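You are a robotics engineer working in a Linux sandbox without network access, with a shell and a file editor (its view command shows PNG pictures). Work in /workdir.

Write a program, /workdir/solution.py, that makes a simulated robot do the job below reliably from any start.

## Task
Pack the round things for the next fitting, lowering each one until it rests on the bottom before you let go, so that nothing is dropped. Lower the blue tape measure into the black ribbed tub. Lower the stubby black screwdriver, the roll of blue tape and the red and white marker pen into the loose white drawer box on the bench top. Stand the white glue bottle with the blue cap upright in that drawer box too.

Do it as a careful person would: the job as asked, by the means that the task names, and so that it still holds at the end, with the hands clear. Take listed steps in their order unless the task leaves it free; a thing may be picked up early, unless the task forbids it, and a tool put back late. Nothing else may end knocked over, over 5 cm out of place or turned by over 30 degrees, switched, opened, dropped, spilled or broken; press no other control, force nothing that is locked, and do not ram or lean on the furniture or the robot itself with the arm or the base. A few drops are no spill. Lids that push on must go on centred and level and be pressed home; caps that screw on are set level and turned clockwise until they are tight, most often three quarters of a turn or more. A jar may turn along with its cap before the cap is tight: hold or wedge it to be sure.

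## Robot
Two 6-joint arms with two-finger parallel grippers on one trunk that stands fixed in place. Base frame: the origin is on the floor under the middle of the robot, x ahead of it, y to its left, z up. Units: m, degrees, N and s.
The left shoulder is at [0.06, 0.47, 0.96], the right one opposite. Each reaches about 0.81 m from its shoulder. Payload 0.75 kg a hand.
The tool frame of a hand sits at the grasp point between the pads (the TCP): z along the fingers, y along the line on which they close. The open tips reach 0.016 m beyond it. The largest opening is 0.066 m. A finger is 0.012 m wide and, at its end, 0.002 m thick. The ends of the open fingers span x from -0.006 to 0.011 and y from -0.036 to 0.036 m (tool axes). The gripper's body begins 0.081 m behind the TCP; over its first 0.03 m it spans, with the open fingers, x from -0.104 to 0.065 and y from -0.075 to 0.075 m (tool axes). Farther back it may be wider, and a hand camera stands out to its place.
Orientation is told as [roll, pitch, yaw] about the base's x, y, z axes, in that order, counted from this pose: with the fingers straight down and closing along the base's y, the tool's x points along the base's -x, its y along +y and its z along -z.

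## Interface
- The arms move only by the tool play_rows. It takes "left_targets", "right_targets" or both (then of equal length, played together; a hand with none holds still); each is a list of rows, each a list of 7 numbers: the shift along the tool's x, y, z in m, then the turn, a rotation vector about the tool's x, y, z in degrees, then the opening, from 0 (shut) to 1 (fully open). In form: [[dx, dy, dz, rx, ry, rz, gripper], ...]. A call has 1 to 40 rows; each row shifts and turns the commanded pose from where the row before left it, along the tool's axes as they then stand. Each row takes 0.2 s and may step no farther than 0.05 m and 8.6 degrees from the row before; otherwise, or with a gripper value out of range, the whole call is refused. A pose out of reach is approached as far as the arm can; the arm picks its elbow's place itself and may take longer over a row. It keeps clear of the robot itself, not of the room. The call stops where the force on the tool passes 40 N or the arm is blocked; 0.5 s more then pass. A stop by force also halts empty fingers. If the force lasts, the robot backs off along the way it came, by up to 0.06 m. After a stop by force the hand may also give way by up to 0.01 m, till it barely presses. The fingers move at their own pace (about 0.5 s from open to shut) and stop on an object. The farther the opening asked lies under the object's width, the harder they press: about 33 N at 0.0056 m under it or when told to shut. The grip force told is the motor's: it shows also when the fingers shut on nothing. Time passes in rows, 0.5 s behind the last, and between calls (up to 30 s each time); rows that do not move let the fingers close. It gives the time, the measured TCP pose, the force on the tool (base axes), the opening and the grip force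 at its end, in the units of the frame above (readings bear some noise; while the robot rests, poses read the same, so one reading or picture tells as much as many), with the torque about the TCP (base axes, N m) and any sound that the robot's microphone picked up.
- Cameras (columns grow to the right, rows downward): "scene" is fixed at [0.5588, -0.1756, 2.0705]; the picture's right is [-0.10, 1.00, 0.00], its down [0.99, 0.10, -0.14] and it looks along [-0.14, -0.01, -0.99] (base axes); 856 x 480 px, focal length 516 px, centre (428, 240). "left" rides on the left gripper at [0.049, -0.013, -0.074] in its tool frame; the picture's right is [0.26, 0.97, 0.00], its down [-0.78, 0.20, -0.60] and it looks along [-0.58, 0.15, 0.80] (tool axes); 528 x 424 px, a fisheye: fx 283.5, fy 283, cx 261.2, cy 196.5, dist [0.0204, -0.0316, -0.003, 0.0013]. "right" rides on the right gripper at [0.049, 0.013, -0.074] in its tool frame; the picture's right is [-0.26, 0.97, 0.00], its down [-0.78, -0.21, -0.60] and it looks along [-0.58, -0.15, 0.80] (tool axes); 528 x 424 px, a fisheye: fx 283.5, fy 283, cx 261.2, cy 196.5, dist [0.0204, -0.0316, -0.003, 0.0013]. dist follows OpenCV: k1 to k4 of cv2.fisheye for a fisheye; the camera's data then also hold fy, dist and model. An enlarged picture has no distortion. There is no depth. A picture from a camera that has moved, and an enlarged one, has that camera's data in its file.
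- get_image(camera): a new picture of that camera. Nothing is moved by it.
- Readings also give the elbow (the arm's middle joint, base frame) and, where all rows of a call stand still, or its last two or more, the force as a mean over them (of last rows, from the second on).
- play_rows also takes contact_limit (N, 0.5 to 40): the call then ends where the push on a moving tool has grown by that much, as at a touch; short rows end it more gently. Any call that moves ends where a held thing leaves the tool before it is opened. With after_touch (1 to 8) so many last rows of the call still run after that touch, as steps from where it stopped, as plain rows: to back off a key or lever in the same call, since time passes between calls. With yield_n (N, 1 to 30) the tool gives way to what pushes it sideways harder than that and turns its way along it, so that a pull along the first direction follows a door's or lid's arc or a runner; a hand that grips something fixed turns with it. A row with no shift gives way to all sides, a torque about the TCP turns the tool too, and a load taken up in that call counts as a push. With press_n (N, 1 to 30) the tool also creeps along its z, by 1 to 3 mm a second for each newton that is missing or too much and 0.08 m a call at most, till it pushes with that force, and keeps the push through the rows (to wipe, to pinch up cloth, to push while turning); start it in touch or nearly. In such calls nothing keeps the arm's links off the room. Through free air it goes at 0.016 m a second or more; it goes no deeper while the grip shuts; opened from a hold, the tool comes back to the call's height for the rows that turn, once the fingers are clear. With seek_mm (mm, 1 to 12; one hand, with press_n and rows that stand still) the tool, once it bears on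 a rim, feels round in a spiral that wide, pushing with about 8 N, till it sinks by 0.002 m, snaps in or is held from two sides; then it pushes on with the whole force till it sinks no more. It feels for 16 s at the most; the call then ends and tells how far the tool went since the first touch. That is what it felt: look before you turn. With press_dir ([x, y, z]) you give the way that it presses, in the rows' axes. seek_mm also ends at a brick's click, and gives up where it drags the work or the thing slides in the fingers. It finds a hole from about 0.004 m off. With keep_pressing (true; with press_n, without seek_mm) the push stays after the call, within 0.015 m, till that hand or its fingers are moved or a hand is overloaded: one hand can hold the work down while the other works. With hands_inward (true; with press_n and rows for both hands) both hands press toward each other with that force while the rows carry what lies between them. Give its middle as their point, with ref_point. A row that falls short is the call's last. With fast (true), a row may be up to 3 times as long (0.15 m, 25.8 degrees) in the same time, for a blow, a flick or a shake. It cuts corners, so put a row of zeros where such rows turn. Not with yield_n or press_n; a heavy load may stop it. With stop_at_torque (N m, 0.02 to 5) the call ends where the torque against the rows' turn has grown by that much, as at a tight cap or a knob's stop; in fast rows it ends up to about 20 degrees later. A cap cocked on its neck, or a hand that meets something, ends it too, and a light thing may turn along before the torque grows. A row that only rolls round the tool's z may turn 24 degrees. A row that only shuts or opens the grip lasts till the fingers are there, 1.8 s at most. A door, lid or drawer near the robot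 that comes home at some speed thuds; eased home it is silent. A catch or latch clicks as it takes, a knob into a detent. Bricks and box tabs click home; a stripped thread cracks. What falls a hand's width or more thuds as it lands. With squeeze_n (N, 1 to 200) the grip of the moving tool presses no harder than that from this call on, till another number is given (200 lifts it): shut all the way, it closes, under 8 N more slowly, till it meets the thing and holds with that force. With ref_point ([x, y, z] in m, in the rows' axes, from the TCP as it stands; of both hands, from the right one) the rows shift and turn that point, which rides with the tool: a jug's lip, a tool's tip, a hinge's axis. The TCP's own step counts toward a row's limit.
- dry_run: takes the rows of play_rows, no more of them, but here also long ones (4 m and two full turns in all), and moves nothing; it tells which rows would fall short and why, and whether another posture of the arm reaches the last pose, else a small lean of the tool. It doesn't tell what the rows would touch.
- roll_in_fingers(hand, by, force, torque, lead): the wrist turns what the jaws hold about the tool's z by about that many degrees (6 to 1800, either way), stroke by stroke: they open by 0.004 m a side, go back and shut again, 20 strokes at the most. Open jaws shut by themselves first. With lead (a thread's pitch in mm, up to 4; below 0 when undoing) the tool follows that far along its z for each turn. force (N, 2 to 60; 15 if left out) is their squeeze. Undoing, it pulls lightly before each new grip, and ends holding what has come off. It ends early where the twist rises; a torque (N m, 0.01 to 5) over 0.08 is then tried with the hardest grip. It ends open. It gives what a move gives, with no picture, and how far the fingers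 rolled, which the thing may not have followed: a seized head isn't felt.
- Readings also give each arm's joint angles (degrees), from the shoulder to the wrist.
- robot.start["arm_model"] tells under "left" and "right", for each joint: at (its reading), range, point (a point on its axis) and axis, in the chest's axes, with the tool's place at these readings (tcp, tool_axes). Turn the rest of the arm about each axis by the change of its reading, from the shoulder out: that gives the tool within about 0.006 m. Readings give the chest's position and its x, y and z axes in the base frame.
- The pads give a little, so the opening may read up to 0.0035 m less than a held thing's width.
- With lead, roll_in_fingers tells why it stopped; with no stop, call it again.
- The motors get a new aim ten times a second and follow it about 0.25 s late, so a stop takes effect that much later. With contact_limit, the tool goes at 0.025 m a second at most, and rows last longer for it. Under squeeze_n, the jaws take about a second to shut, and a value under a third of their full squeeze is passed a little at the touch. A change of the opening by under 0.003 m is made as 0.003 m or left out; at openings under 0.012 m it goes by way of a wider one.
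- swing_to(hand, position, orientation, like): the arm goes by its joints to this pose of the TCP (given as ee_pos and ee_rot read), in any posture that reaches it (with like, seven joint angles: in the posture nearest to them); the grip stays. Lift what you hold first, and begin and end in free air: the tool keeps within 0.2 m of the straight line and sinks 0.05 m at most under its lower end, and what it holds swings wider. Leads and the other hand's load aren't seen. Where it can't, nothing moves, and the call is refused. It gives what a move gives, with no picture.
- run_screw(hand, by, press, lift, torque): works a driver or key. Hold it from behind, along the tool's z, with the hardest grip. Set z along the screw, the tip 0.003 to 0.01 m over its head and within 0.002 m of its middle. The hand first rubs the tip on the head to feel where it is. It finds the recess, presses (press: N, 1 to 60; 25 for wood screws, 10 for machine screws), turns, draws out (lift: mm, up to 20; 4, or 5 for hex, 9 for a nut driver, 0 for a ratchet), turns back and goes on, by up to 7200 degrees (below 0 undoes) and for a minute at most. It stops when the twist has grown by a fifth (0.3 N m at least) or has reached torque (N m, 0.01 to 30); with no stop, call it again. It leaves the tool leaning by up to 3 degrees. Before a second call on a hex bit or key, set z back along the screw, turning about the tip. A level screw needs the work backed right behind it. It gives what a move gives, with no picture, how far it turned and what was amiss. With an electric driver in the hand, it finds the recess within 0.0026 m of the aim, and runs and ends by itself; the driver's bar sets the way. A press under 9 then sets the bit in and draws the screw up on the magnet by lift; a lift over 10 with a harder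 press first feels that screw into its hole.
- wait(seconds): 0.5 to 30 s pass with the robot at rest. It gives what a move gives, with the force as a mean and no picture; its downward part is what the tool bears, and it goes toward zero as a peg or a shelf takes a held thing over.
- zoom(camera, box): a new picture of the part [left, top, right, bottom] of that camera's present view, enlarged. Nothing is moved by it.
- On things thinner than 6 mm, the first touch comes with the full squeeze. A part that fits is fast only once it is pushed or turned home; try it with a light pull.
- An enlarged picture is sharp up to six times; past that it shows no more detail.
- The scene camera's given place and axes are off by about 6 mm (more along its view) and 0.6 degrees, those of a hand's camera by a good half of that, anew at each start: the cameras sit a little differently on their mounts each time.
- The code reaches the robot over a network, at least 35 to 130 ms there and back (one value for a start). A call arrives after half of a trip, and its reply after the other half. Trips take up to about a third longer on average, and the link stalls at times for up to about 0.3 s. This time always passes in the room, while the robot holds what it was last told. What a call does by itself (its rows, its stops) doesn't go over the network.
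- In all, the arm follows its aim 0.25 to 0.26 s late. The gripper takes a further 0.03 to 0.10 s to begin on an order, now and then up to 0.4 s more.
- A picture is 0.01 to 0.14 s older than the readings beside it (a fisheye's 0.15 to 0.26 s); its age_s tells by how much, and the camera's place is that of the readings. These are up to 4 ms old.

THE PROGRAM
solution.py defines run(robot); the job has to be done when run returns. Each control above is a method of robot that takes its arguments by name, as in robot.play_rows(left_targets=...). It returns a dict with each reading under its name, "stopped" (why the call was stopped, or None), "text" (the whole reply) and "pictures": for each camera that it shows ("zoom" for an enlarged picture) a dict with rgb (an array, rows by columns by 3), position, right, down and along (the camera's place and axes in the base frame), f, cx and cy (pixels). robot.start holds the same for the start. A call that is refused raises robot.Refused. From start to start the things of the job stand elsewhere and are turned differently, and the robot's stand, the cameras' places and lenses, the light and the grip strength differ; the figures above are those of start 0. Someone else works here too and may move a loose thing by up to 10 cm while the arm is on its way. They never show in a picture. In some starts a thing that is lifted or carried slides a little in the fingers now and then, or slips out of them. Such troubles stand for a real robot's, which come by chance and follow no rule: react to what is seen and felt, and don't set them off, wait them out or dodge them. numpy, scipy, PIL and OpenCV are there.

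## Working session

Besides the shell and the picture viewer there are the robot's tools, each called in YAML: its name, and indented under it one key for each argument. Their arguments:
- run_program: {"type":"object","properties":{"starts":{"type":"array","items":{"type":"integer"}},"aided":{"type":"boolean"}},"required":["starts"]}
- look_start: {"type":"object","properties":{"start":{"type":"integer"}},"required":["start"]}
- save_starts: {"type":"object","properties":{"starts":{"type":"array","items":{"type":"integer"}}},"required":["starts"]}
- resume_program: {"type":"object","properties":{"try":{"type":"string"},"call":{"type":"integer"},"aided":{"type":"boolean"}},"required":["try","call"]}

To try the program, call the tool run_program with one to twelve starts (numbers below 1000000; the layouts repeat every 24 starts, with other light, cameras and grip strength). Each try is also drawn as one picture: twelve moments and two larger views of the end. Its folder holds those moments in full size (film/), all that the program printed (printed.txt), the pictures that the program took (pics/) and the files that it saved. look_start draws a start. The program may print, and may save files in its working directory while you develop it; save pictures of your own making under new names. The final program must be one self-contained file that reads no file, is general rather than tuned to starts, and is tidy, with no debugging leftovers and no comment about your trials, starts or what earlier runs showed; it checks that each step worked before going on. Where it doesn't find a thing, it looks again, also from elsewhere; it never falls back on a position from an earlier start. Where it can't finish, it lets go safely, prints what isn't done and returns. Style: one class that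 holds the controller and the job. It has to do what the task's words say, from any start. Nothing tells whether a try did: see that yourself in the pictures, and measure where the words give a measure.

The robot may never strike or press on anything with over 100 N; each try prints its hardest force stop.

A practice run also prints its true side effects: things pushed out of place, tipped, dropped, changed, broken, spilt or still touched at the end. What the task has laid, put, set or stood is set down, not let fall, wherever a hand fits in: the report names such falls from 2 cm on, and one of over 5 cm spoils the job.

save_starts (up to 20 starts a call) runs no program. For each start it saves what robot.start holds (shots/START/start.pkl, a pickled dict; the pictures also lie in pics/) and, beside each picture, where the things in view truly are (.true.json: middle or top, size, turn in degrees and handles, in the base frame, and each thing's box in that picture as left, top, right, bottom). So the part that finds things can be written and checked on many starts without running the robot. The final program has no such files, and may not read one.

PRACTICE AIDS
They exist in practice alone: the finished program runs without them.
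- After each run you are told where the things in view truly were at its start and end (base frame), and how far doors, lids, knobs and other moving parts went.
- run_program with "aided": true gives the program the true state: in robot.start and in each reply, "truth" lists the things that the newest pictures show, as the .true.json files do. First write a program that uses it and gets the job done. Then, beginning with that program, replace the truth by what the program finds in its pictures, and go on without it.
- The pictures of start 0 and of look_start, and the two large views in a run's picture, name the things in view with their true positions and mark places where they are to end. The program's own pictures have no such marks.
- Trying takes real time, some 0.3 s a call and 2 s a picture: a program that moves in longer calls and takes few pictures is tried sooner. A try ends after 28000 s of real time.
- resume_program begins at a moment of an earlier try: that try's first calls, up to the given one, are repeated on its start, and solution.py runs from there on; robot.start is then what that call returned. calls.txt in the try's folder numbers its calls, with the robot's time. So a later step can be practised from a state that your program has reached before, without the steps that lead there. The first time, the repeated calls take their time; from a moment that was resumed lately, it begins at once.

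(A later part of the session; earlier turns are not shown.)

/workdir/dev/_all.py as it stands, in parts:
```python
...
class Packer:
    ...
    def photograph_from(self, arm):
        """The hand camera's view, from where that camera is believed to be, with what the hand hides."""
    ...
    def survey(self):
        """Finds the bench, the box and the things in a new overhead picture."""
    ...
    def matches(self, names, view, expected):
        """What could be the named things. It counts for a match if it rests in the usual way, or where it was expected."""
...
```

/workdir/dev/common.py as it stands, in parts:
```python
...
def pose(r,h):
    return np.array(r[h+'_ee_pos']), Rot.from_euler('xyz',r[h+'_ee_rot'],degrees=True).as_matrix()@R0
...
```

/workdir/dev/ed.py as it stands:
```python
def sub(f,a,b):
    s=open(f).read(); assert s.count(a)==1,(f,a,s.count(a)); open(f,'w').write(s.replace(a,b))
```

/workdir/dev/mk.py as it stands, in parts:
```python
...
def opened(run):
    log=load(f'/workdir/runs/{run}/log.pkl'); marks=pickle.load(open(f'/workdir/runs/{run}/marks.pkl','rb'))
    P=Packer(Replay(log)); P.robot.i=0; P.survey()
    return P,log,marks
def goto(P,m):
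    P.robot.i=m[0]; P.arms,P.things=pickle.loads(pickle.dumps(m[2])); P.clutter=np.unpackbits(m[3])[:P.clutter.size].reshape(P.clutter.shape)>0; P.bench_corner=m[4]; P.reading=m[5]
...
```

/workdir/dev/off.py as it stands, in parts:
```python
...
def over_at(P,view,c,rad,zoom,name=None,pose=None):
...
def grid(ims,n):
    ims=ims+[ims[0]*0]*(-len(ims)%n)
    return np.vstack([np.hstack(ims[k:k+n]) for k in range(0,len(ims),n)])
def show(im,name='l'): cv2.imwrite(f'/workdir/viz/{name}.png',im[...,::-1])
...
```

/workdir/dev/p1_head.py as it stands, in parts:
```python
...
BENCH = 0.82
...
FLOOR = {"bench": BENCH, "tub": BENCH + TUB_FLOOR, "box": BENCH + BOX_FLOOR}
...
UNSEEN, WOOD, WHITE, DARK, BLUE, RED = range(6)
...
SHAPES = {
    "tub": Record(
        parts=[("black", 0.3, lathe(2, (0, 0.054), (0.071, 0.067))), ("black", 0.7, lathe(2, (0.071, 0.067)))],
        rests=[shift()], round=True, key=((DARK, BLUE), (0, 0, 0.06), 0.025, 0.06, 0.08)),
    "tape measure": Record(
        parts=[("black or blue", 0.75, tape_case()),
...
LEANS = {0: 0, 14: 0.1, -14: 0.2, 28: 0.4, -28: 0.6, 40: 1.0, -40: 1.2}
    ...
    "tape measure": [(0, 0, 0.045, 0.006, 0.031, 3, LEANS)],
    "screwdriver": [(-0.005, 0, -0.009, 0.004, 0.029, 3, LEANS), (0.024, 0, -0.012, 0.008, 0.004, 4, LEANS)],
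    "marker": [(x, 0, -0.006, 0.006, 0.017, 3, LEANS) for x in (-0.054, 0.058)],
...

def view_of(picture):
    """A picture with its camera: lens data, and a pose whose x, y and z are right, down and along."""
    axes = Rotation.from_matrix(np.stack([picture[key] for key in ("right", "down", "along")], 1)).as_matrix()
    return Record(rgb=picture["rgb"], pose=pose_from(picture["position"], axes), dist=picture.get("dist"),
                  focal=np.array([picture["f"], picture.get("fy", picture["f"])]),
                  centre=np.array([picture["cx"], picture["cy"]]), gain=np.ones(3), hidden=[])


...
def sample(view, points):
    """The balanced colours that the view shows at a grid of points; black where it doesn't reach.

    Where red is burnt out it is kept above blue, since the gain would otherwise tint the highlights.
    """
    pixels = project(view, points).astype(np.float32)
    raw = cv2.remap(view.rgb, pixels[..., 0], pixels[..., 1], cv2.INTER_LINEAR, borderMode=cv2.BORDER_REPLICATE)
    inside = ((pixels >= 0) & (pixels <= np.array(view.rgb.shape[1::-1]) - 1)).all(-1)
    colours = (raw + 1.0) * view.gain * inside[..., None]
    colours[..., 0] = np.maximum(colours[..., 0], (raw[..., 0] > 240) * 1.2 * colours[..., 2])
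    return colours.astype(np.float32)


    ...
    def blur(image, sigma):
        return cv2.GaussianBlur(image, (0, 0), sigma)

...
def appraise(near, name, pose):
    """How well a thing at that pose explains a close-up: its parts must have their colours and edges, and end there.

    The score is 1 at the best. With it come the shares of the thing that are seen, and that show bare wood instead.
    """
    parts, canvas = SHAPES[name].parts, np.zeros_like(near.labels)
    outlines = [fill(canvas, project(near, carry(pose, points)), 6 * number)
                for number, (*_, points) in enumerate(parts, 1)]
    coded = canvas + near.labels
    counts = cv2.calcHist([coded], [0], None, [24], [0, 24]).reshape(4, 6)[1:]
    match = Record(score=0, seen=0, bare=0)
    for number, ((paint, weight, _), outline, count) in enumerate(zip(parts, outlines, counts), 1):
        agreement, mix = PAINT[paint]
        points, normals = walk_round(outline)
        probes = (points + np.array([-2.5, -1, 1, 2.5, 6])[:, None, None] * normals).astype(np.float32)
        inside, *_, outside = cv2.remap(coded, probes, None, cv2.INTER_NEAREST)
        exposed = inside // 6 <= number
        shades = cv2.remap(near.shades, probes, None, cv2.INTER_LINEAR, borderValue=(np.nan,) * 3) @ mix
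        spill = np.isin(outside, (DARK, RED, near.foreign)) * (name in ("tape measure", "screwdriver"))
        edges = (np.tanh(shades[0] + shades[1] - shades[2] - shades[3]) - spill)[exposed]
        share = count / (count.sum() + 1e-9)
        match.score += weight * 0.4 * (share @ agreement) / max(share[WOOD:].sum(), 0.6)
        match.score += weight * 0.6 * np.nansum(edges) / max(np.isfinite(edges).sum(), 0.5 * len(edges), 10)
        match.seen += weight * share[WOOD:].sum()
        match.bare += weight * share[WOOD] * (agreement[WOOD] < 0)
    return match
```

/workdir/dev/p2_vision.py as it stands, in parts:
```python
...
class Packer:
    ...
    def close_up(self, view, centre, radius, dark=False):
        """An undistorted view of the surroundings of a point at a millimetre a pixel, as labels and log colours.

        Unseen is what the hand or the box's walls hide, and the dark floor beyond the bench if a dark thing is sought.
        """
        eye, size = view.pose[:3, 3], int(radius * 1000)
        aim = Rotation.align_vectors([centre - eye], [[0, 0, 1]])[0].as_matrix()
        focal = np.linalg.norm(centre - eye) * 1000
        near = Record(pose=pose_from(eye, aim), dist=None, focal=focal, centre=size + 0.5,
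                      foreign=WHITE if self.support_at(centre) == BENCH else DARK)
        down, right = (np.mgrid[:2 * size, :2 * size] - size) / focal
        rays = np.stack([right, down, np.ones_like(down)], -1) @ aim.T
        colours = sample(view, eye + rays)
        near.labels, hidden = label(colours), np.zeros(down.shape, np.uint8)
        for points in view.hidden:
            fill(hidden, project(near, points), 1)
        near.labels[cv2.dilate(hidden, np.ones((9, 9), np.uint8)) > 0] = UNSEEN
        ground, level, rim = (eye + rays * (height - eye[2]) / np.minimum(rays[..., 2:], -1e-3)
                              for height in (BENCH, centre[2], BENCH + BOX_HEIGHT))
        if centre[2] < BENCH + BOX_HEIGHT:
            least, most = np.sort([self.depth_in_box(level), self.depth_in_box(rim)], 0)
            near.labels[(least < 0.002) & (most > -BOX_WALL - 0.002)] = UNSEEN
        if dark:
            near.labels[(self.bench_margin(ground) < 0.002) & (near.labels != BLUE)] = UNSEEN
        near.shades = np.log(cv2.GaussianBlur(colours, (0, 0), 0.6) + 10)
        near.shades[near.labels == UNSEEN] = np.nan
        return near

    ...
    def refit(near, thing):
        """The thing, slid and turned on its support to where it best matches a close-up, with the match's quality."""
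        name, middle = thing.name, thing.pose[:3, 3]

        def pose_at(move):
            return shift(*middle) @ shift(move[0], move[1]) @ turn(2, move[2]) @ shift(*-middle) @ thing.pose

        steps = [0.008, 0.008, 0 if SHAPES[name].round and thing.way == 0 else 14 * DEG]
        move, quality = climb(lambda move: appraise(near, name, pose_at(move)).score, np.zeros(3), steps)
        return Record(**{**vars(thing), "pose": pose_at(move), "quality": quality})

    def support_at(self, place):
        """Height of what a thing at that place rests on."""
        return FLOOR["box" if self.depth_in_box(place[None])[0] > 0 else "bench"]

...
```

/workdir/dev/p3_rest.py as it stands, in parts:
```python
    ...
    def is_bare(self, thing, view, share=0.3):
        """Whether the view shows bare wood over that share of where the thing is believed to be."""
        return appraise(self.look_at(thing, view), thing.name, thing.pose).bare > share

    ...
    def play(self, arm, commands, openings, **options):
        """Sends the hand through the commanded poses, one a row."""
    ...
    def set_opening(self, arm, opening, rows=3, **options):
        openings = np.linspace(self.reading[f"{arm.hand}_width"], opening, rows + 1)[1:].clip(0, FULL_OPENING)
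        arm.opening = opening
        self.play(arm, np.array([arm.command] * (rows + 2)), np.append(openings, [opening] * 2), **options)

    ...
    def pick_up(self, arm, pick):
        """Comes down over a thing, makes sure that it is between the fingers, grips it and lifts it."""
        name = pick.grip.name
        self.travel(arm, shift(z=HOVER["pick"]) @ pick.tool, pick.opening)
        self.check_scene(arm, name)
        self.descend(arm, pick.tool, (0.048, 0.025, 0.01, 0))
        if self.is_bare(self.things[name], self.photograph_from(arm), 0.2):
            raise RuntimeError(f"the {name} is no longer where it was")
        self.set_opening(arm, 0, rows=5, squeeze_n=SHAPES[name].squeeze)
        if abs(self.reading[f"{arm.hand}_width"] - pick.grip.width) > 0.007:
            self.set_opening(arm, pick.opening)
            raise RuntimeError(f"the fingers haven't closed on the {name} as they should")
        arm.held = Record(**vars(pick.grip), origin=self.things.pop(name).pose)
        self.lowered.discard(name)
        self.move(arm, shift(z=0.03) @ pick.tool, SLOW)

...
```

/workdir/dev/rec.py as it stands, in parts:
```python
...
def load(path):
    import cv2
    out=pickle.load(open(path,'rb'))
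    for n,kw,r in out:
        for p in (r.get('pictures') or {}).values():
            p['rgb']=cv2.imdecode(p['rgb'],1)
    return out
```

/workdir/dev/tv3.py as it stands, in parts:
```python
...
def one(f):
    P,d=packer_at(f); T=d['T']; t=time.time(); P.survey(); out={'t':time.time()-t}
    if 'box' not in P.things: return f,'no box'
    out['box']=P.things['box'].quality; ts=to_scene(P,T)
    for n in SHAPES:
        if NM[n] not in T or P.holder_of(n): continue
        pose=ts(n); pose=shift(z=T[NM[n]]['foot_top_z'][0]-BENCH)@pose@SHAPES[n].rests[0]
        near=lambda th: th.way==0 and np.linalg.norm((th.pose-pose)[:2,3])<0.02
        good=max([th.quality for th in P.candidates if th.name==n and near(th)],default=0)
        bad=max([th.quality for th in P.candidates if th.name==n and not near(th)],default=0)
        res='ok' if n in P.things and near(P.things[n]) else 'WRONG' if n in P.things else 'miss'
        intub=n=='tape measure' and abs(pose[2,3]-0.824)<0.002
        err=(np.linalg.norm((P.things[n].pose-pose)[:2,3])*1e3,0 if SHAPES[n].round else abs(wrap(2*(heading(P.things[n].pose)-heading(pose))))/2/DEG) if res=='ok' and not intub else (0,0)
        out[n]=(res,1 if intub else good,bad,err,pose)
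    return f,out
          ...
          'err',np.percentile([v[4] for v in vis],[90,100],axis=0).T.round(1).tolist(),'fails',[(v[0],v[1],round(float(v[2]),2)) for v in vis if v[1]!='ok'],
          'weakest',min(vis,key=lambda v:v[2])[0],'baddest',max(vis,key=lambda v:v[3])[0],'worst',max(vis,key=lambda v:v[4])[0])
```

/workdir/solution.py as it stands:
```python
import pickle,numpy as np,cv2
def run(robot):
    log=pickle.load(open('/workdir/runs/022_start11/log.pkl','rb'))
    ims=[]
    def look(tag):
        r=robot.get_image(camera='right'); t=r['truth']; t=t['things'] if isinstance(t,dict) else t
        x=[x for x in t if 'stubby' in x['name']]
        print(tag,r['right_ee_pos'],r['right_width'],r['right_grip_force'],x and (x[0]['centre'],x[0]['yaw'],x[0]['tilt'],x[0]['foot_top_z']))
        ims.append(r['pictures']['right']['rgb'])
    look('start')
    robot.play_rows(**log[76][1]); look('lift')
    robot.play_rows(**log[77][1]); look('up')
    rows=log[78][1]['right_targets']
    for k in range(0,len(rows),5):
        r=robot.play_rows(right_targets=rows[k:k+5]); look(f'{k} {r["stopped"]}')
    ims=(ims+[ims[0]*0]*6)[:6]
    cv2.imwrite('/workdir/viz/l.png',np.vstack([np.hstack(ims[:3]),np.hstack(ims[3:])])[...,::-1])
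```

View /workdir/viz/l.png

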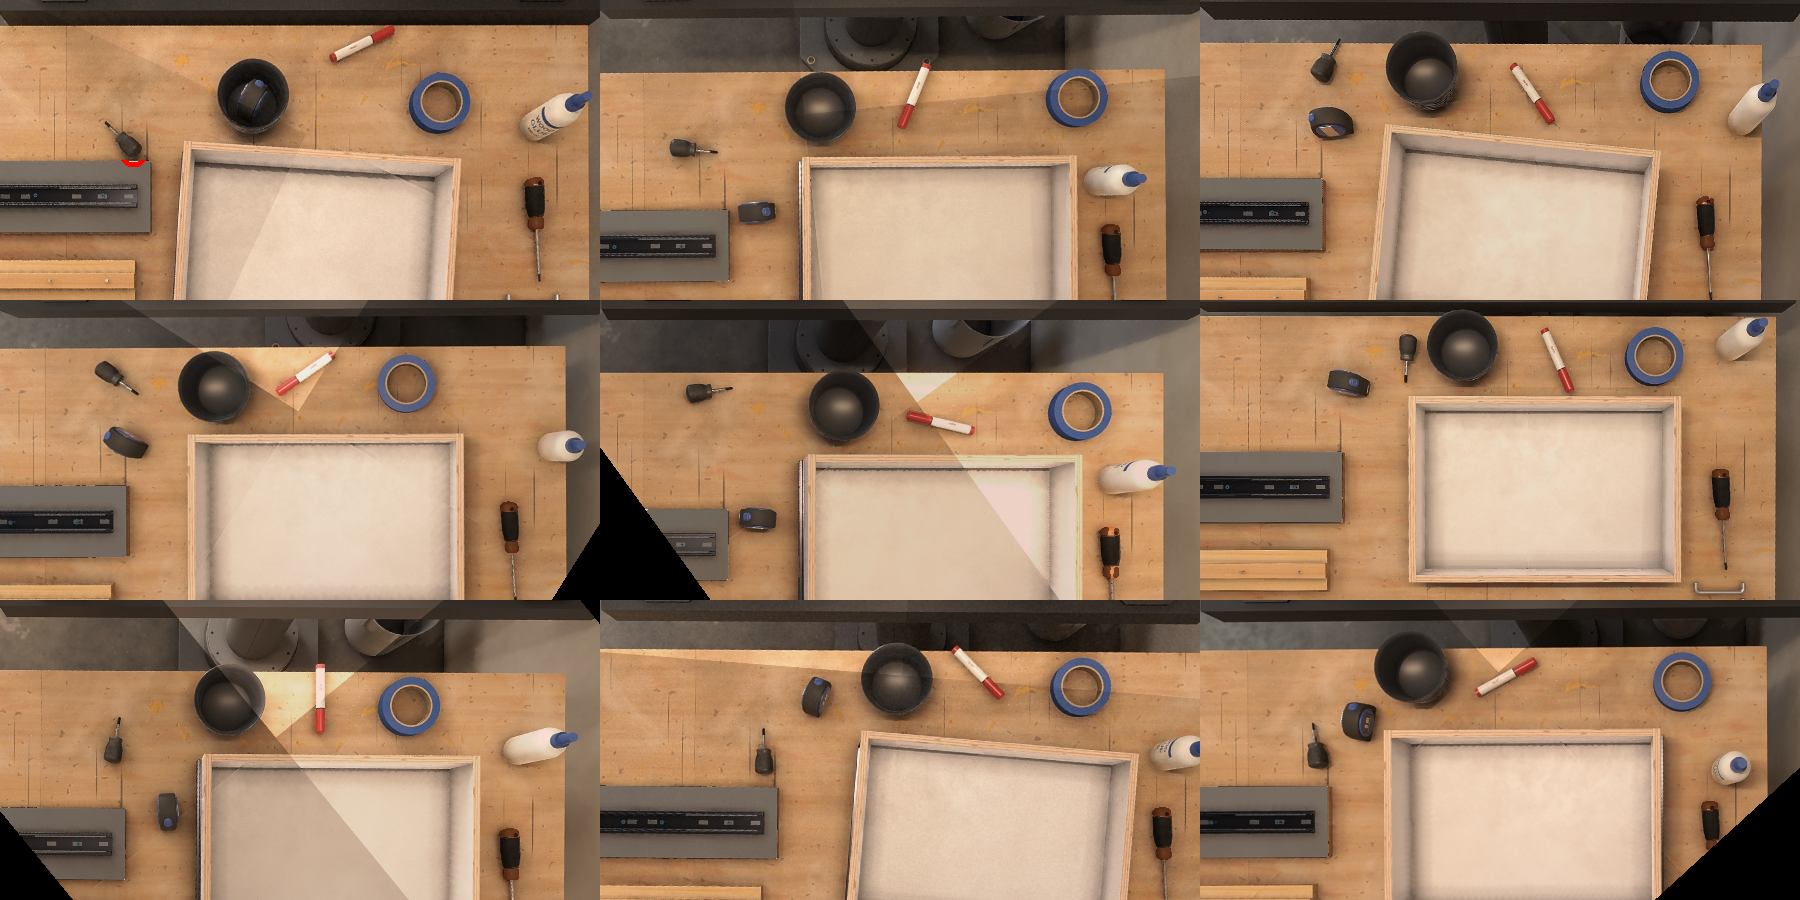

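```bash
cd /workdir; sed -i "s/print(tag,r\['right_ee_pos'\],r\['right_width'\],r\['right_grip_force'\],/print(tag,/" solution.py; python - <<'E'
import pickle
log=pickle.load(open('/workdir/runs/022_start11/log.pkl','rb'))
print(log[75][1]); print(log[75][2]['text'][:1500])
E
```

```text
{'right_targets': [[-7.632783294297951e-17, 1.3877787807814457e-17, -1.1102230246251565e-16, -6.172644886545869e-16, -2.4968421082992223e-16, -2.5089339196723214e-15, 0.31757575757575757], [-7.632783294297951e-17, 1.3877787807814457e-17, -1.1102230246251565e-16, -6.172644886545869e-16, -2.4968421082992223e-16, -2.5089339196723214e-15, 0.2381818181818182], [-7.632783294297951e-17, 1.3877787807814457e-17, -1.1102230246251565e-16, -6.172644886545869e-16, -2.4968421082992223e-16, -2.5089339196723214e-15, 0.15878787878787884], [-7.632783294297951e-17, 1.3877787807814457e-17, -1.1102230246251565e-16, -6.172644886545869e-16, -2.4968421082992223e-16, -2.5089339196723214e-15, 0.07939393939393942], [-7.632783294297951e-17, 1.3877787807814457e-17, -1.1102230246251565e-16, -6.172644886545869e-16, -2.4968421082992223e-16, -2.5089339196723214e-15, 0.0], [-7.632783294297951e-17, 1.3877787807814457e-17, -1.1102230246251565e-16, -6.172644886545869e-16, -2.4968421082992223e-16, -2.5089339196723214e-15, 0.0], [-7.632783294297951e-17, 1.3877787807814457e-17, -1.1102230246251565e-16, -6.172644886545869e-16, -2.4968421082992223e-16, -2.5089339196723214e-15, 0.0]], 'squeeze_n': 30}
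clock: 135.4
left_ee_pos: [0.1674, 0.2549, 1.1411]
left_ee_rot: [2.8, 0.1, -67.1]
left_wrist_force: [0.9, 0.3, 0.2]
left_mean force: [0.44, -0.59, 0.15]
left_wrist_torque: [0.01, 0.01, -0.01]
left_width: 0.0659
left_grip_force: 0.0
left_joint angles: [65.8, -20.4, 0.0, 95.2, -2.9, 105.3, -2.1]
left_elbow: [0.04, 0.5149, 1.2621]
right_ee_pos: [0.2894, -0.2592, 0.8404]
right_ee_rot: [0.4, -27.2, 125.9]
right_wrist_force: [0.9, 0.8, 3.8]
right_mean force: [1.87, 0.7, 4.54]
right_wrist_torque: [0.03, 0.35, 0.07]
right_width: 0.0059
right_grip_force: 3.9
right_joint angles: [25.8, 11.2, 0.0, 127.2, 34.4, 52.6, -124.2]
right_elbow: [0.1649, -0.4192, 1.243]
right joints allow a turn about the tool's z of: [300.0, -50.0]
chest position: [-0.0, -0.0002, 0.96]
chest axes: [[1.0, 0.0, 0.0], [0.0, 1.0, 0.0], [0.0, 0.0, 1.0]]
```

resume_program:
  try: "022_start11"
  call: 75
  aided: true

```text
start 11: the program ran to its end; ended at 146 s after 13 calls; force stops 0; side effects: stubby tipped; stubby was dropped, not set down; stubby screwdriver was let fall 5 cm into its place; picture: runs/024_start11/film.png
truly, at the start (base frame, m): tape measure middle [0.439, -0.319, 0.853], turned 6.0 degrees; ribbed tub middle [0.331, -0.136, 0.855], turned -14.0 degrees; stubby screwdriver middle [0.304, -0.279, 0.836], turned 128.0 degrees; drawer box middle [0.6, 0.05, 0.87], turned -90.0 degrees; masking tape middle [0.308, 0.177, 0.832], turned -146.0 degrees; marker pen middle [0.309, 0.01, 0.829], turned 151.0 degrees; glue bottle middle [0.42, 0.462, 0.902], turned 122.0 degrees; glue bottle cap middle [0.42, 0.462, 0.976], turned 122.0 degrees
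truly, at the end (base frame, m): tape measure middle [0.329, -0.136, 0.857], turned 15.0 degrees; ribbed tub middle [0.329, -0.136, 0.855], turned -15.0 degrees; stubby screwdriver middle [0.412, -0.14, 0.878], turned 39.0 degrees; drawer box middle [0.6, 0.05, 0.87], turned -90.0 degrees; masking tape middle [0.308, 0.177, 0.832], turned -146.0 degrees; marker pen middle [0.309, 0.01, 0.829], turned 151.0 degrees; glue bottle middle [0.42, 0.462, 0.902], turned 122.0 degrees; drill chuck middle [0.908, -0.172, 1.021], turned to 0.0 degrees (shut 0.0, open 360.0); glue bottle cap middle [0.42, 0.462, 0.976], turned 122.0 degrees; first nail middle [0.76, -0.43, 0.854], slid to 0.0 (shut 0.0, open 0.014); drill trigger middle [0.979, -0.178, 0.97], slid to -0.0 (shut 0.0, open 0.008)
truly, parts that move: right release lever of the drawer box slides from 0 (shut) to 4 (open) mm: -0 at the start, -0 to -0 on the way, -0 at the end; drill chuck turns from 0 (shut) to 360 (open) degrees: 0 at the start, 0 to 0 on the way, 0 at the end; first nail slides from 0 (shut) to 14 (open) mm: 0 at the start, 0 to 0 on the way, 0 at the end; drill trigger slides from 0 (shut) to 8 (open) mm: -0 at the start, -0 to -0 on the way, -0 at the end
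start ([0.305, -0.278, 0.837], 126.0, 2, [0.819, 0.855])
lift ([0.308, -0.278, 0.853], 124.0, 30, [0.813, 0.892])
up ([0.296, -0.26, 0.94], 106.0, 88, [0.892, 0.988])
0 None ([0.371, -0.202, 0.938], 68.0, 89, [0.89, 0.987])
5 stopped in row 5 (right hand): the held thing left the tool; the commanded pose is now the measured one ([0.412, -0.14, 0.878], 39.0, 87, [0.828, 0.928])
10 None ([0.412, -0.14, 0.878], 39.0, 87, [0.828, 0.928])
15 None ([0.412, -0.14, 0.878], 39.0, 87, [0.828, 0.928])
```

View /workdir/viz/l.png

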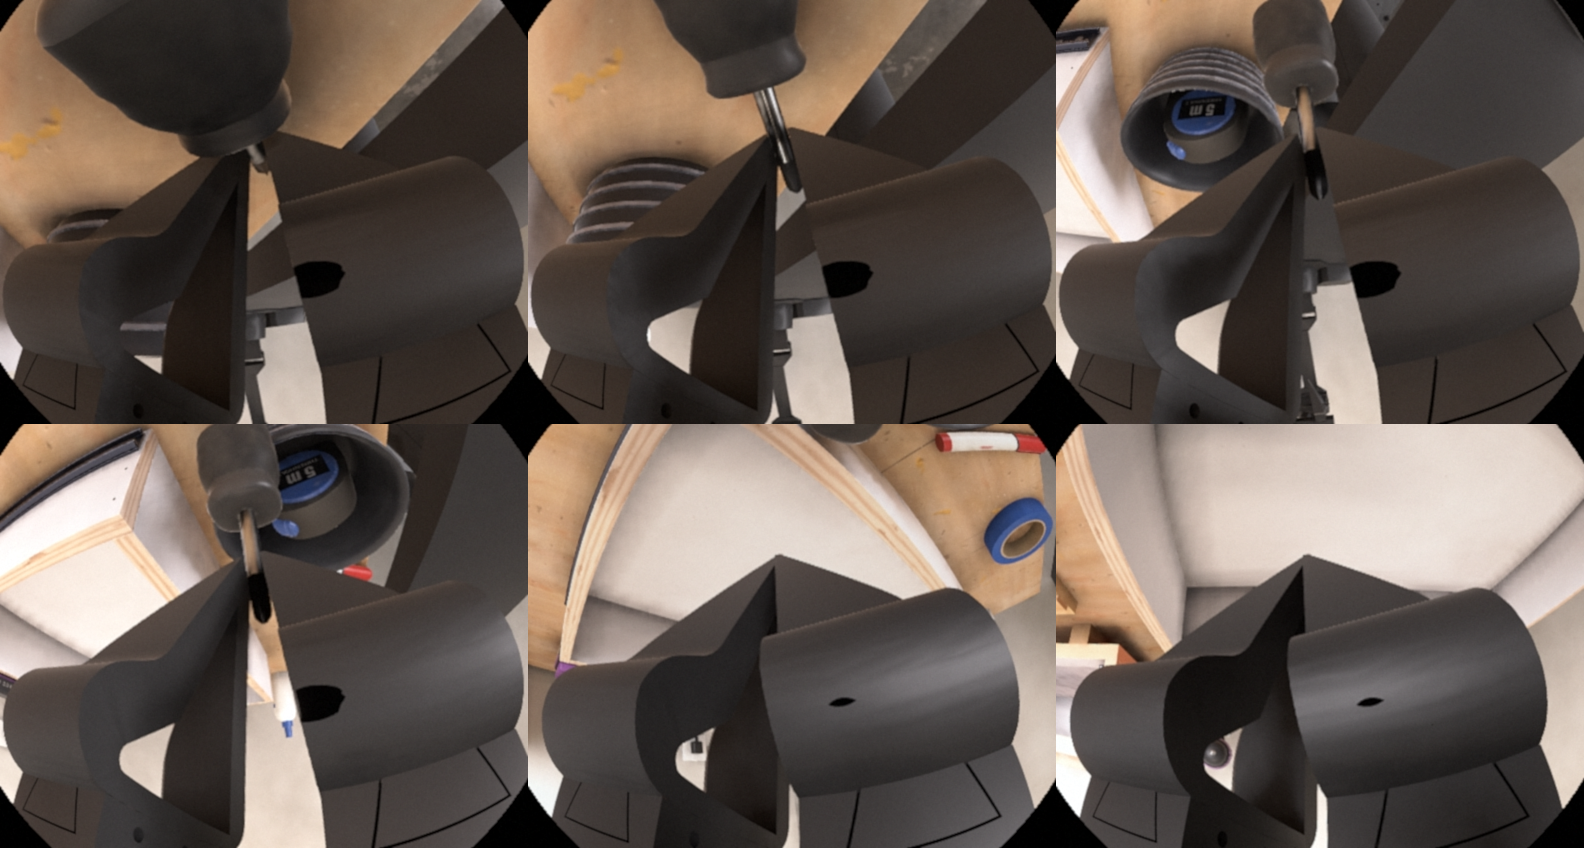

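```bash
cd /workdir/dev; cat > gf.py <<'E'
import pickle,glob,numpy as np
rows=[]
for f in sorted(glob.glob('/workdir/runs/0[12][0-9]_start*/log.pkl')):
    if '179' in f or f.split('/')[-2]<'012': continue
    log=pickle.load(open(f,'rb'))
    for i,(n,k,r) in enumerate(log):
        if 'squeeze_n' in k:
            h='left' if 'left_targets' in k else 'right'
            rows.append((k['squeeze_n'],r[h+'_grip_force'],log[i+1][2].get(h+'_grip_force'),r[h+'_width'],f.split('/')[-2]))
for s in (20,25,30):
    a=[r for r in rows if r[0]==s]; print(s,len(a),np.percentile([r[1] for r in a],[0,5,25,50,100]),[r for r in a if r[1]<0.75*s])
E
python gf.py; cat > ph.py <<'E'
from mk import *
P,log,marks=opened('022_start11')
sv=[m for m in marks if m[1]=='survey']
m=[m for m in sv if m[0]>=80][0]; goto(P,m); P.survey()
print([(t.name,round(t.quality,2),t.pose[:3,3]) for t in P.candidates if t.name=='screwdriver'])
views=[]
for i in range(86,108):
    if log[i][0]=='get_image':
        P.robot.i=i; P.reading=[r for n,k,r in log[:i] if n=='play_rows'][-1]; views.append(P.photograph_from(P.arms[log[i][1]['camera']]))
ims=[]
for k,v in enumerate(views):
    for t in P.matches(['screwdriver'],v,()):
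        if t.quality>0.4:
            print(k,round(t.quality,2),t.pose[:3,3]); 
            ims.append(np.hstack(over_at(P,v,t.pose[:3,3],0.08,2,'screwdriver',t.pose)))
ims.append(np.hstack(over_at(P,P.scene,np.array([0.385,-0.098,0.836]),0.08,2)))
show(grid(ims,2))
E
python ph.py
```

```text
20 40 [17.7  17.99 18.3  19.3  21.  ] []
25 40 [19.7   20.795 22.075 22.3   28.5  ] []
30 138 [ 3.9   26.155 31.825 32.4   33.6  ] [(30, 3.9, 4.3, 0.0059, '022_start11')]
[('screwdriver', np.float64(0.3), array([0.583, 0.407, 0.836])), ('screwdriver', np.float64(0.34), array([0.616, 0.408, 0.836]))]
0 0.42 [ 0.393 -0.231  0.836]
1 0.54 [ 0.343 -0.004  0.836]
1 0.53 [ 0.357 -0.017  0.836]
3 0.41 [ 0.387 -0.091  0.836]
3 0.46 [ 0.401 -0.139  0.836]
4 0.53 [0.586 0.181 0.844]
4 0.64 [0.615 0.168 0.844]
4 0.43 [ 0.751 -0.152  0.844]
5 0.46 [ 0.472 -0.568  0.836]
5 0.5 [ 0.492 -0.569  0.836]
6 0.47 [0.367 0.013 0.836]
7 0.59 [ 0.473 -0.193  0.836]
7 0.61 [ 0.472 -0.193  0.836]
7 0.58 [ 0.52  -0.194  0.836]
7 0.59 [ 0.472 -0.193  0.836]
7 0.61 [ 0.568 -0.193  0.836]
7 0.56 [ 0.542 -0.194  0.836]
8 0.55 [ 0.75  -0.132  0.844]
9 0.49 [ 0.591 -0.166  0.844]
9 0.42 [ 0.375 -0.08   0.836]
9 0.48 [ 0.277 -0.071  0.836]
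```

View /workdir/viz/l.png

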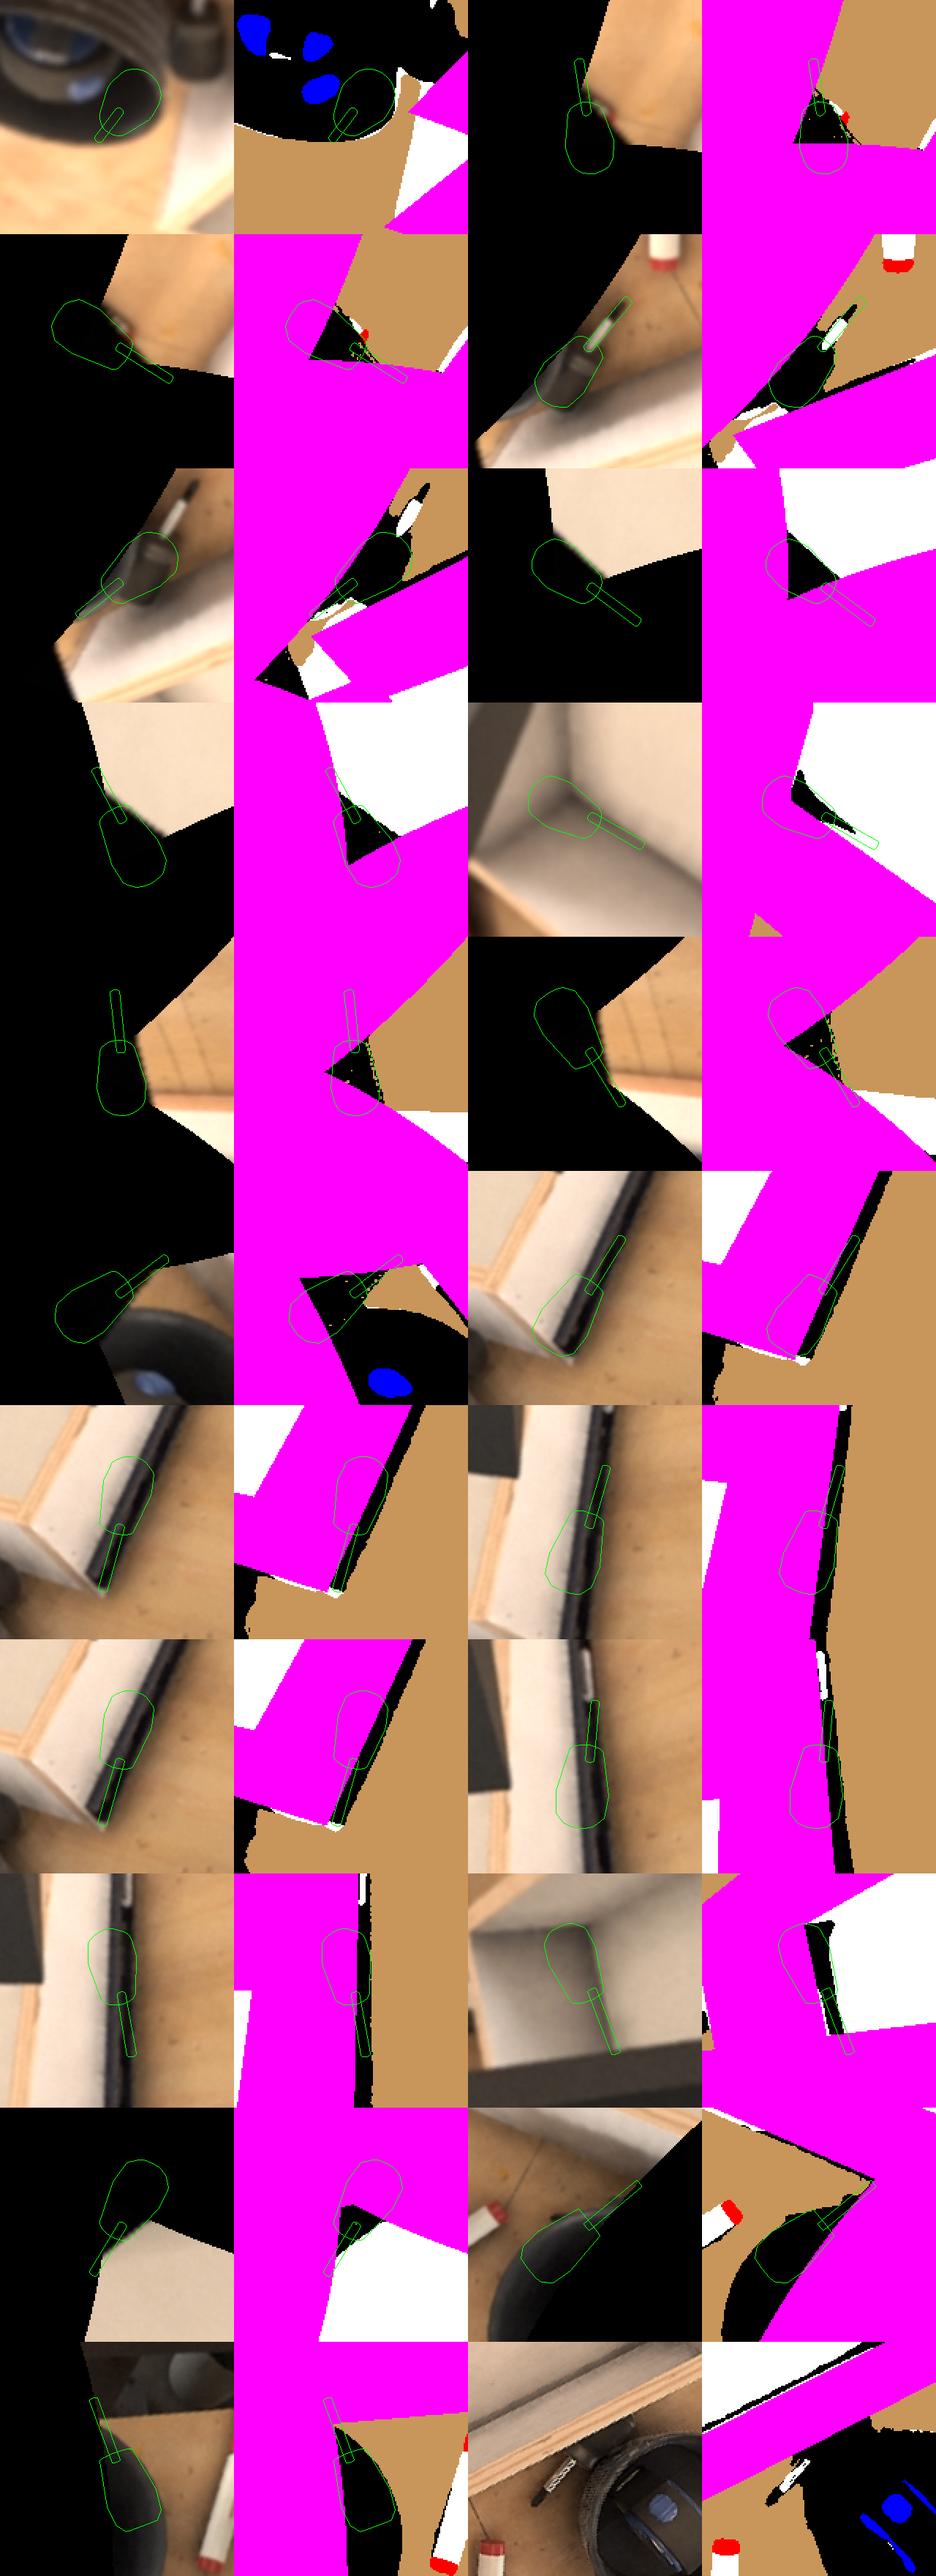

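```bash
cd /workdir/dev; python - <<'E'
import pickle,glob,numpy as np,cv2
out=[]
for f in sorted(glob.glob('/workdir/shots/*/start.pkl'))[::3]:
    s=pickle.load(open(f,'rb'))
    for c in('left','right'):
        p=s['pictures'][c]; y,x=np.mgrid[:p['rgb'].shape[0],:p['rgb'].shape[1]]
        r=np.hypot((x+.5-p['cx'])/p['f'],(y+.5-p['cy'])/p['fy']); b=cv2.blur(p['rgb'],(3,3)).max(2)>25
        out.append((r[b].max(),r.max(),p['f']))
out=np.array(out); print(np.percentile(out,[0,10,50,90,100],axis=0).round(3))
E
cat bb.py; cat tv4.py; grep -n "seen" p1_head.py p2_vision.py p3_rest.py | grep -v '"""' | grep -v Runtime
```

```text
[[  1.093   1.235 283.5  ]
 [  1.094   1.235 283.5  ]
 [  1.096   1.235 283.5  ]
 [  1.098   1.235 283.5  ]
 [  1.102   1.235 283.5  ]]
"""bare values at every check, blue counts in the tub"""
from mk import *
from multiprocessing import Pool
cv2.setNumThreads(1)
def one(run):
    log=load(f'/workdir/runs/{run}/log.pkl'); marks=pickle.load(open(f'/workdir/runs/{run}/marks.pkl','rb'))
    P=Packer(Replay(log)); P.scene=P.photograph_scene(); out=[]
    bare=lambda n,v: float(appraise(P.look_at(P.things[n],v),n,P.things[n].pose).bare)
    for m in marks:
        goto(P,m)
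        if m[1]=='check':
            h,n=m[6]; ov=view_of(P.robot.get_image('scene')['pictures']['scene']); ov.gain=P.scene.gain
            out+=[('over',o,bare(o,ov),run,m[0]) for o in P.things if o in SHAPES]
            if n in SHAPES: out.append(('hover',n,bare(n,P.photograph_from(P.arms[h])),run,m[0]))
            last=n
        elif m[1]=='grip' and m[6][1][0]==0:
            P.robot.i=m[0]-1; out.append(('grasp',last,bare(last,P.photograph_from(P.arms[m[6][0]])),run,m[0]))
        elif m[1]=='survey' and 'tub' in P.things:
            v=P.photograph_scene(); tub=P.things['tub'].pose
            near=P.close_up(v,tub[:3,3]+[0,0,TUB_HEIGHT],TUB_RADIUS+0.02); mouth=np.zeros_like(near.labels)
            fill(mouth,project(near,carry(tub,lathe(2,(TUB_HEIGHT,TUB_RIM-0.004)))),1)
            t=P.things.get('tape measure'); out.append(('blue','in' if t is not None and t.pose[2,3]>BENCH+0.002 else 'empty',np.count_nonzero(near.labels[mouth>0]==BLUE),run,m[0]))
    return out
if __name__=='__main__':
    runs=[os.path.basename(os.path.dirname(d)) for d in sorted(glob.glob('/workdir/runs/'+(sys.argv[1] if sys.argv[1:] else '01[1-4]')+'_start*/marks.pkl'))]
    R=sum(Pool(2).map(one,runs),[])
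    for k in sorted({r[:2] for r in R}):
        rs=sorted([r for r in R if r[:2]==k and r[3]!='014_start25'],key=lambda r:r[2]*(1 if k[1]=='in' else -1))
        print(k,len(rs),' '.join(f"{r[2]:.2f}({r[3][1:].replace('start','')}:{r[4]})" for r in rs[:5]))
"""hand-camera search: drop one thing from the known (and blank it from the overhead view) and look for it in the calibration views"""
from mk import *
from multiprocessing import Pool
cv2.setNumThreads(1)
def one(run):
    P,log,marks=opened(run); known=dict(P.things)
    m=[m for m in marks if m[1]=='check'][0]; goto(P,m); P.things=known; P.robot.i=0; out=run[4:].replace('start','')
    views=[]
    for h in SIDE:
        P.reading[f'{h}_width']=0.066
        views+=[P.photograph_from(P.arms[h]) for _ in LOOKOUTS]
    for name in SHAPES:
        if name not in known: out+=' | not known '+name; continue
        P.things={n:t for n,t in known.items() if n!=name}
        hid=[carry(t.pose,p) for o,t in P.things.items() if o in JOB for *_,p in SHAPES[o].parts]
        vs=[Record(**{**vars(v),'hidden':v.hidden+hid}) for v in views]
        sc=Record(**{**vars(P.scene),'hidden':[carry(known[name].pose,p) for *_,p in SHAPES[name].parts]})
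        P.find_things([sc]+vs)
        E=lambda th:np.linalg.norm((th.pose-known[name].pose)[:3,3])
        bad=[t.quality for t in P.candidates if t.name==name and t.quality>0.5 and E(t)>0.04 and not any(P.is_bare(t,v) for v in [sc]+vs)]
        out+=f' |{name[:6:5]} '+(f"q{P.things[name].quality*100:.0f} e{E(P.things[name])*1e3:.0f}" if name in P.things else 'MISS')+(f' bad{max(bad)*100:.0f}' if bad else '')
    return out
if __name__=='__main__':
    runs=sys.argv[1:] or ['014_start25','014_start44','014_start43','012_start1','012_start4','013_start9','013_start13','014_start30']
    print('\n'.join(Pool(2).map(one,runs)))
p1_head.py:421:    The score is 1 at the best. With it come the shares of the thing that are seen, and that show bare wood instead.
p1_head.py:428:    match = Record(score=0, seen=0, bare=0)
p1_head.py:441:        match.seen += weight * share[WOOD:].sum()
p2_vision.py:60:        Unseen is what the hand or the box's walls hide, and the dark floor beyond the bench if a dark thing is sought.
p3_rest.py:80:        seen, wood = grain(sample(view, points))
p3_rest.py:83:        for i, j in itertools.product(*(range(half, size - half, half) for size in seen.shape)):
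p3_rest.py:86:                scores = cv2.matchTemplate(known[i:i + 2 * border, j:j + 2 * border], seen[patch], cv2.TM_CCORR_NORMED)
p3_rest.py:307:        if self.things[grip.name].support == FLOOR["tub"]:                  # how it lies in there can't be seen
```

```bash
cd /workdir/dev; cat > e3.py <<'E'
from ed import sub
sub('p1_head.py','''    colours = (raw + 1.0) * view.gain * inside[..., None]
''','''    inside &= np.linalg.norm((pixels - view.centre) / view.focal, axis=-1) < (np.inf if view.dist is None else FISHEYE_RIM)
    colours = (raw + 1.0) * view.gain * inside[..., None]
''')
sub('p1_head.py','''

def view_of(picture):''','''FISHEYE_RIM = 1.05                                      # in focal lengths; beyond it a hand camera's picture fades out


def view_of(picture):''')
sub('p1_head.py','that are seen, and that show bare wood instead.','that are seen, and that show bare ground instead.')
sub('p1_head.py','''        match.bare += weight * share[WOOD] * (agreement[WOOD] < 0)''','''        match.bare += weight * sum(share[ground] for ground in near.ground if agreement[ground] < 0)''')
sub('p1_head.py','''(DARK, RED, near.foreign))''','''(DARK, RED, DARK if WHITE in near.ground else WHITE))''')
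sub('p2_vision.py','''                      foreign=WHITE if self.support_at(centre) == BENCH else DARK)''','''                      ground=[WOOD] if self.support_at(centre) == BENCH else [WOOD, WHITE])''')
sub('p2_vision.py','''        return Record(**{**vars(thing), "pose": pose_at(move), "quality": quality})''','''        seen = appraise(near, name, pose_at(move)).seen
        return Record(**{**vars(thing), "pose": pose_at(move), "quality": quality - max(0.6 - seen, 0), "seen": seen})''')
sub('p3_rest.py','shows bare wood over','shows bare ground over')
sub('p3_rest.py','''        self.set_opening(arm, 0, rows=5, squeeze_n=SHAPES[name].squeeze)
        if abs(self.reading[f"{arm.hand}_width"] - pick.grip.width) > 0.007:
''','''        squeeze, width = SHAPES[name].squeeze, pick.grip.width
        self.set_opening(arm, 0, rows=5, squeeze_n=squeeze)
        for _ in range(8):
            if self.reading[f"{arm.hand}_grip_force"] < 0.6 * squeeze:
                self.play(arm, np.array([arm.command] * 3), 0)
        if abs(self.reading[f"{arm.hand}_width"] - width) > min(0.007, 0.6 * width):
''')
sub('p1_head.py','0.008, 0.004, 4, LEANS','0.008, 0.005, 6, LEANS')
sub('bb.py',"out+=[('over',o,bare(o,ov),run,m[0]) for o in P.things if o in SHAPES]","out+=[('over'+('box' if P.things[o].support==FLOOR['box'] else ''),o,bare(o,ov),run,m[0]) for o in P.things if o in SHAPES]")
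sub('bb.py',"            t=P.things.get('tape measure');","            out+=[('mosaicbox',o,bare(o,v),run,m[0]) for o in P.things if o in SHAPES and P.things[o].support==FLOOR['box'] and hasattr(P.things[o],'quality')]\n            t=P.things.get('tape measure');")
sub('bb.py',"if r[:2]==k and r[3]!='014_start25'","if r[:2]==k and r[3]!='014_start25' and 'start179' not in r[3] and r[3]!='022_start11'")
sub('bb.py',"/marks.pkl'))]\n","/marks.pkl')) if '179' not in d]\n")
E
python e3.py; time python bb.py '0[12][1-4]'
```

```text
('blue', 'empty') 58 924.00(12_1:84) 918.00(12_1:119) 914.00(12_1:193) 911.00(12_1:158) 834.00(12_3:106)
('blue', 'in') 209 566.00(13_18:207) 567.00(13_18:101) 569.00(13_18:136) 570.00(13_18:64) 570.00(13_18:171)
('grasp', 'glue bottle') 39 0.06(14_24:239) 0.05(13_15:184) 0.04(14_45:179) 0.03(21_24:218) 0.02(14_44:177)
('grasp', 'marker') 40 0.06(22_19:195) 0.05(12_2:155) 0.05(22_2:145) 0.04(21_25:159) 0.04(21_44:180)
('grasp', 'screwdriver') 51 0.07(13_9:74) 0.05(12_4:84) 0.04(21_24:111) 0.04(13_16:73) 0.04(14_47:75)
('grasp', 'tape measure') 39 0.08(12_6:47) 0.06(12_2:47) 0.06(13_10:40) 0.05(14_1027:39) 0.05(14_30:39)
('grasp', 'tape roll') 39 0.01(14_30:139) 0.00(22_19:111) 0.00(21_30:77) 0.00(13_11:112) 0.00(14_45:110)
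('hover', 'glue bottle') 39 0.10(12_4:182) 0.06(13_15:177) 0.05(14_45:172) 0.04(14_24:232) 0.04(14_44:170)
('hover', 'marker') 43 0.04(22_19:188) 0.03(14_44:136) 0.02(12_7:161) 0.02(14_47:139) 0.02(12_1:163)
('hover', 'screwdriver') 57 0.08(21_192:68) 0.07(14_46:68) 0.07(21_44:66) 0.07(12_8:76) 0.06(14_44:66)
('hover', 'tape measure') 39 0.07(12_6:40) 0.06(14_1027:32) 0.05(12_2:40) 0.05(14_30:32) 0.04(14_24:32)
('hover', 'tape roll') 41 0.16(13_13:104) 0.01(14_24:161) 0.01(14_45:103) 0.01(12_3:111) 0.01(14_30:132)
('hover', 'tub') 39 0.02(12_1:51) 0.02(21_43:43) 0.01(21_25:43) 0.01(21_192:44) 0.01(14_43:58)
('mosaicbox', 'glue bottle') 13 0.43(14_44:250) 0.33(14_1027:261) 0.32(14_1027:268) 0.28(14_1027:226) 0.28(14_1027:254)
('mosaicbox', 'marker') 58 0.12(14_24:262) 0.12(13_13:222) 0.11(21_24:241) 0.11(12_7:227) 0.11(21_44:238)
('mosaicbox', 'screwdriver') 124 0.07(22_19:134) 0.07(22_19:219) 0.07(22_19:183) 0.06(22_19:148) 0.06(13_12:185)
('mosaicbox', 'tape roll') 100 0.04(13_13:186) 0.04(13_13:222) 0.03(12_2:179) 0.03(12_2:214) 0.03(22_2:168)
('over', 'glue bottle') 388 0.08(21_25:152) 0.08(14_24:197) 0.08(21_24:176) 0.08(21_24:152) 0.08(13_13:155)
('over', 'marker') 307 0.14(11_0:228) 0.13(11_0:240) 0.06(13_13:155) 0.06(14_1027:43) 0.06(14_1027:129)
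('over', 'screwdriver') 157 0.18(13_13:32) 0.18(22_19:43) 0.17(22_2:44) 0.17(12_2:52) 0.16(13_13:43)
('over', 'tape measure') 309 0.07(13_11:32) 0.05(12_1:40) 0.04(13_15:33) 0.04(21_25:32) 0.04(13_13:32)
('over', 'tape roll') 227 0.11(13_13:104) 0.03(11_0:191) 0.03(11_0:228) 0.03(11_0:240) 0.02(11_0:202)
('over', 'tub') 427 0.06(14_30:99) 0.06(13_16:66) 0.06(13_16:101) 0.06(13_16:172) 0.06(13_16:113)
('overbox', 'marker') 80 0.24(13_13:191) 0.23(13_13:202) 0.19(22_19:224) 0.19(22_2:173) 0.19(22_2:185)
('overbox', 'screwdriver') 219 0.11(12_7:110) 0.11(12_7:146) 0.11(12_7:173) 0.11(12_7:196) 0.11(12_7:161)
('overbox', 'tape roll') 161 0.08(13_13:191) 0.08(13_13:202) 0.08(13_13:155) 0.07(13_13:166) 0.06(22_7:188)
real	0m45.339s
user	1m19.604s
sys	0m2.587s
```

```bash
cd /workdir/dev; cat > e4.py <<'E'
from ed import sub
sub('p1_head.py','''        match.bare += weight * sum(share[ground] for ground in near.ground if agreement[ground] < 0)''',
'''        match.bare += weight * (share[WOOD] * (agreement[WOOD] < 0) + share[WHITE] * (near.in_box and paint == "black"))''')
sub('p1_head.py','''(DARK, RED, DARK if WHITE in near.ground else WHITE))''','''(DARK, RED) if near.in_box else (DARK, RED, WHITE))''')
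sub('p2_vision.py','''                      ground=[WOOD] if self.support_at(centre) == BENCH else [WOOD, WHITE])''','''                      in_box=self.support_at(centre) > BENCH)''')
sub('tv3.py',"out[n]=(res,1 if intub else good,bad,err,pose)","out[n]=(res,1 if intub else good,bad,err,pose,getattr(P.things.get(n),'seen',1))")
sub('tv3.py',"          'weakest',","          'seen',np.sort([v[6] for v in vis])[:3].round(2),'weakest',")
E
python e4.py; mkdir -p cache/sv179; mv cache/sv/*start179* cache/sv179/; time python tv3.py; time python tv4.py
```

```text
Still running in the background as job /tmp/bash_jobs.1000/504dd36df80d (pid 8545).
```

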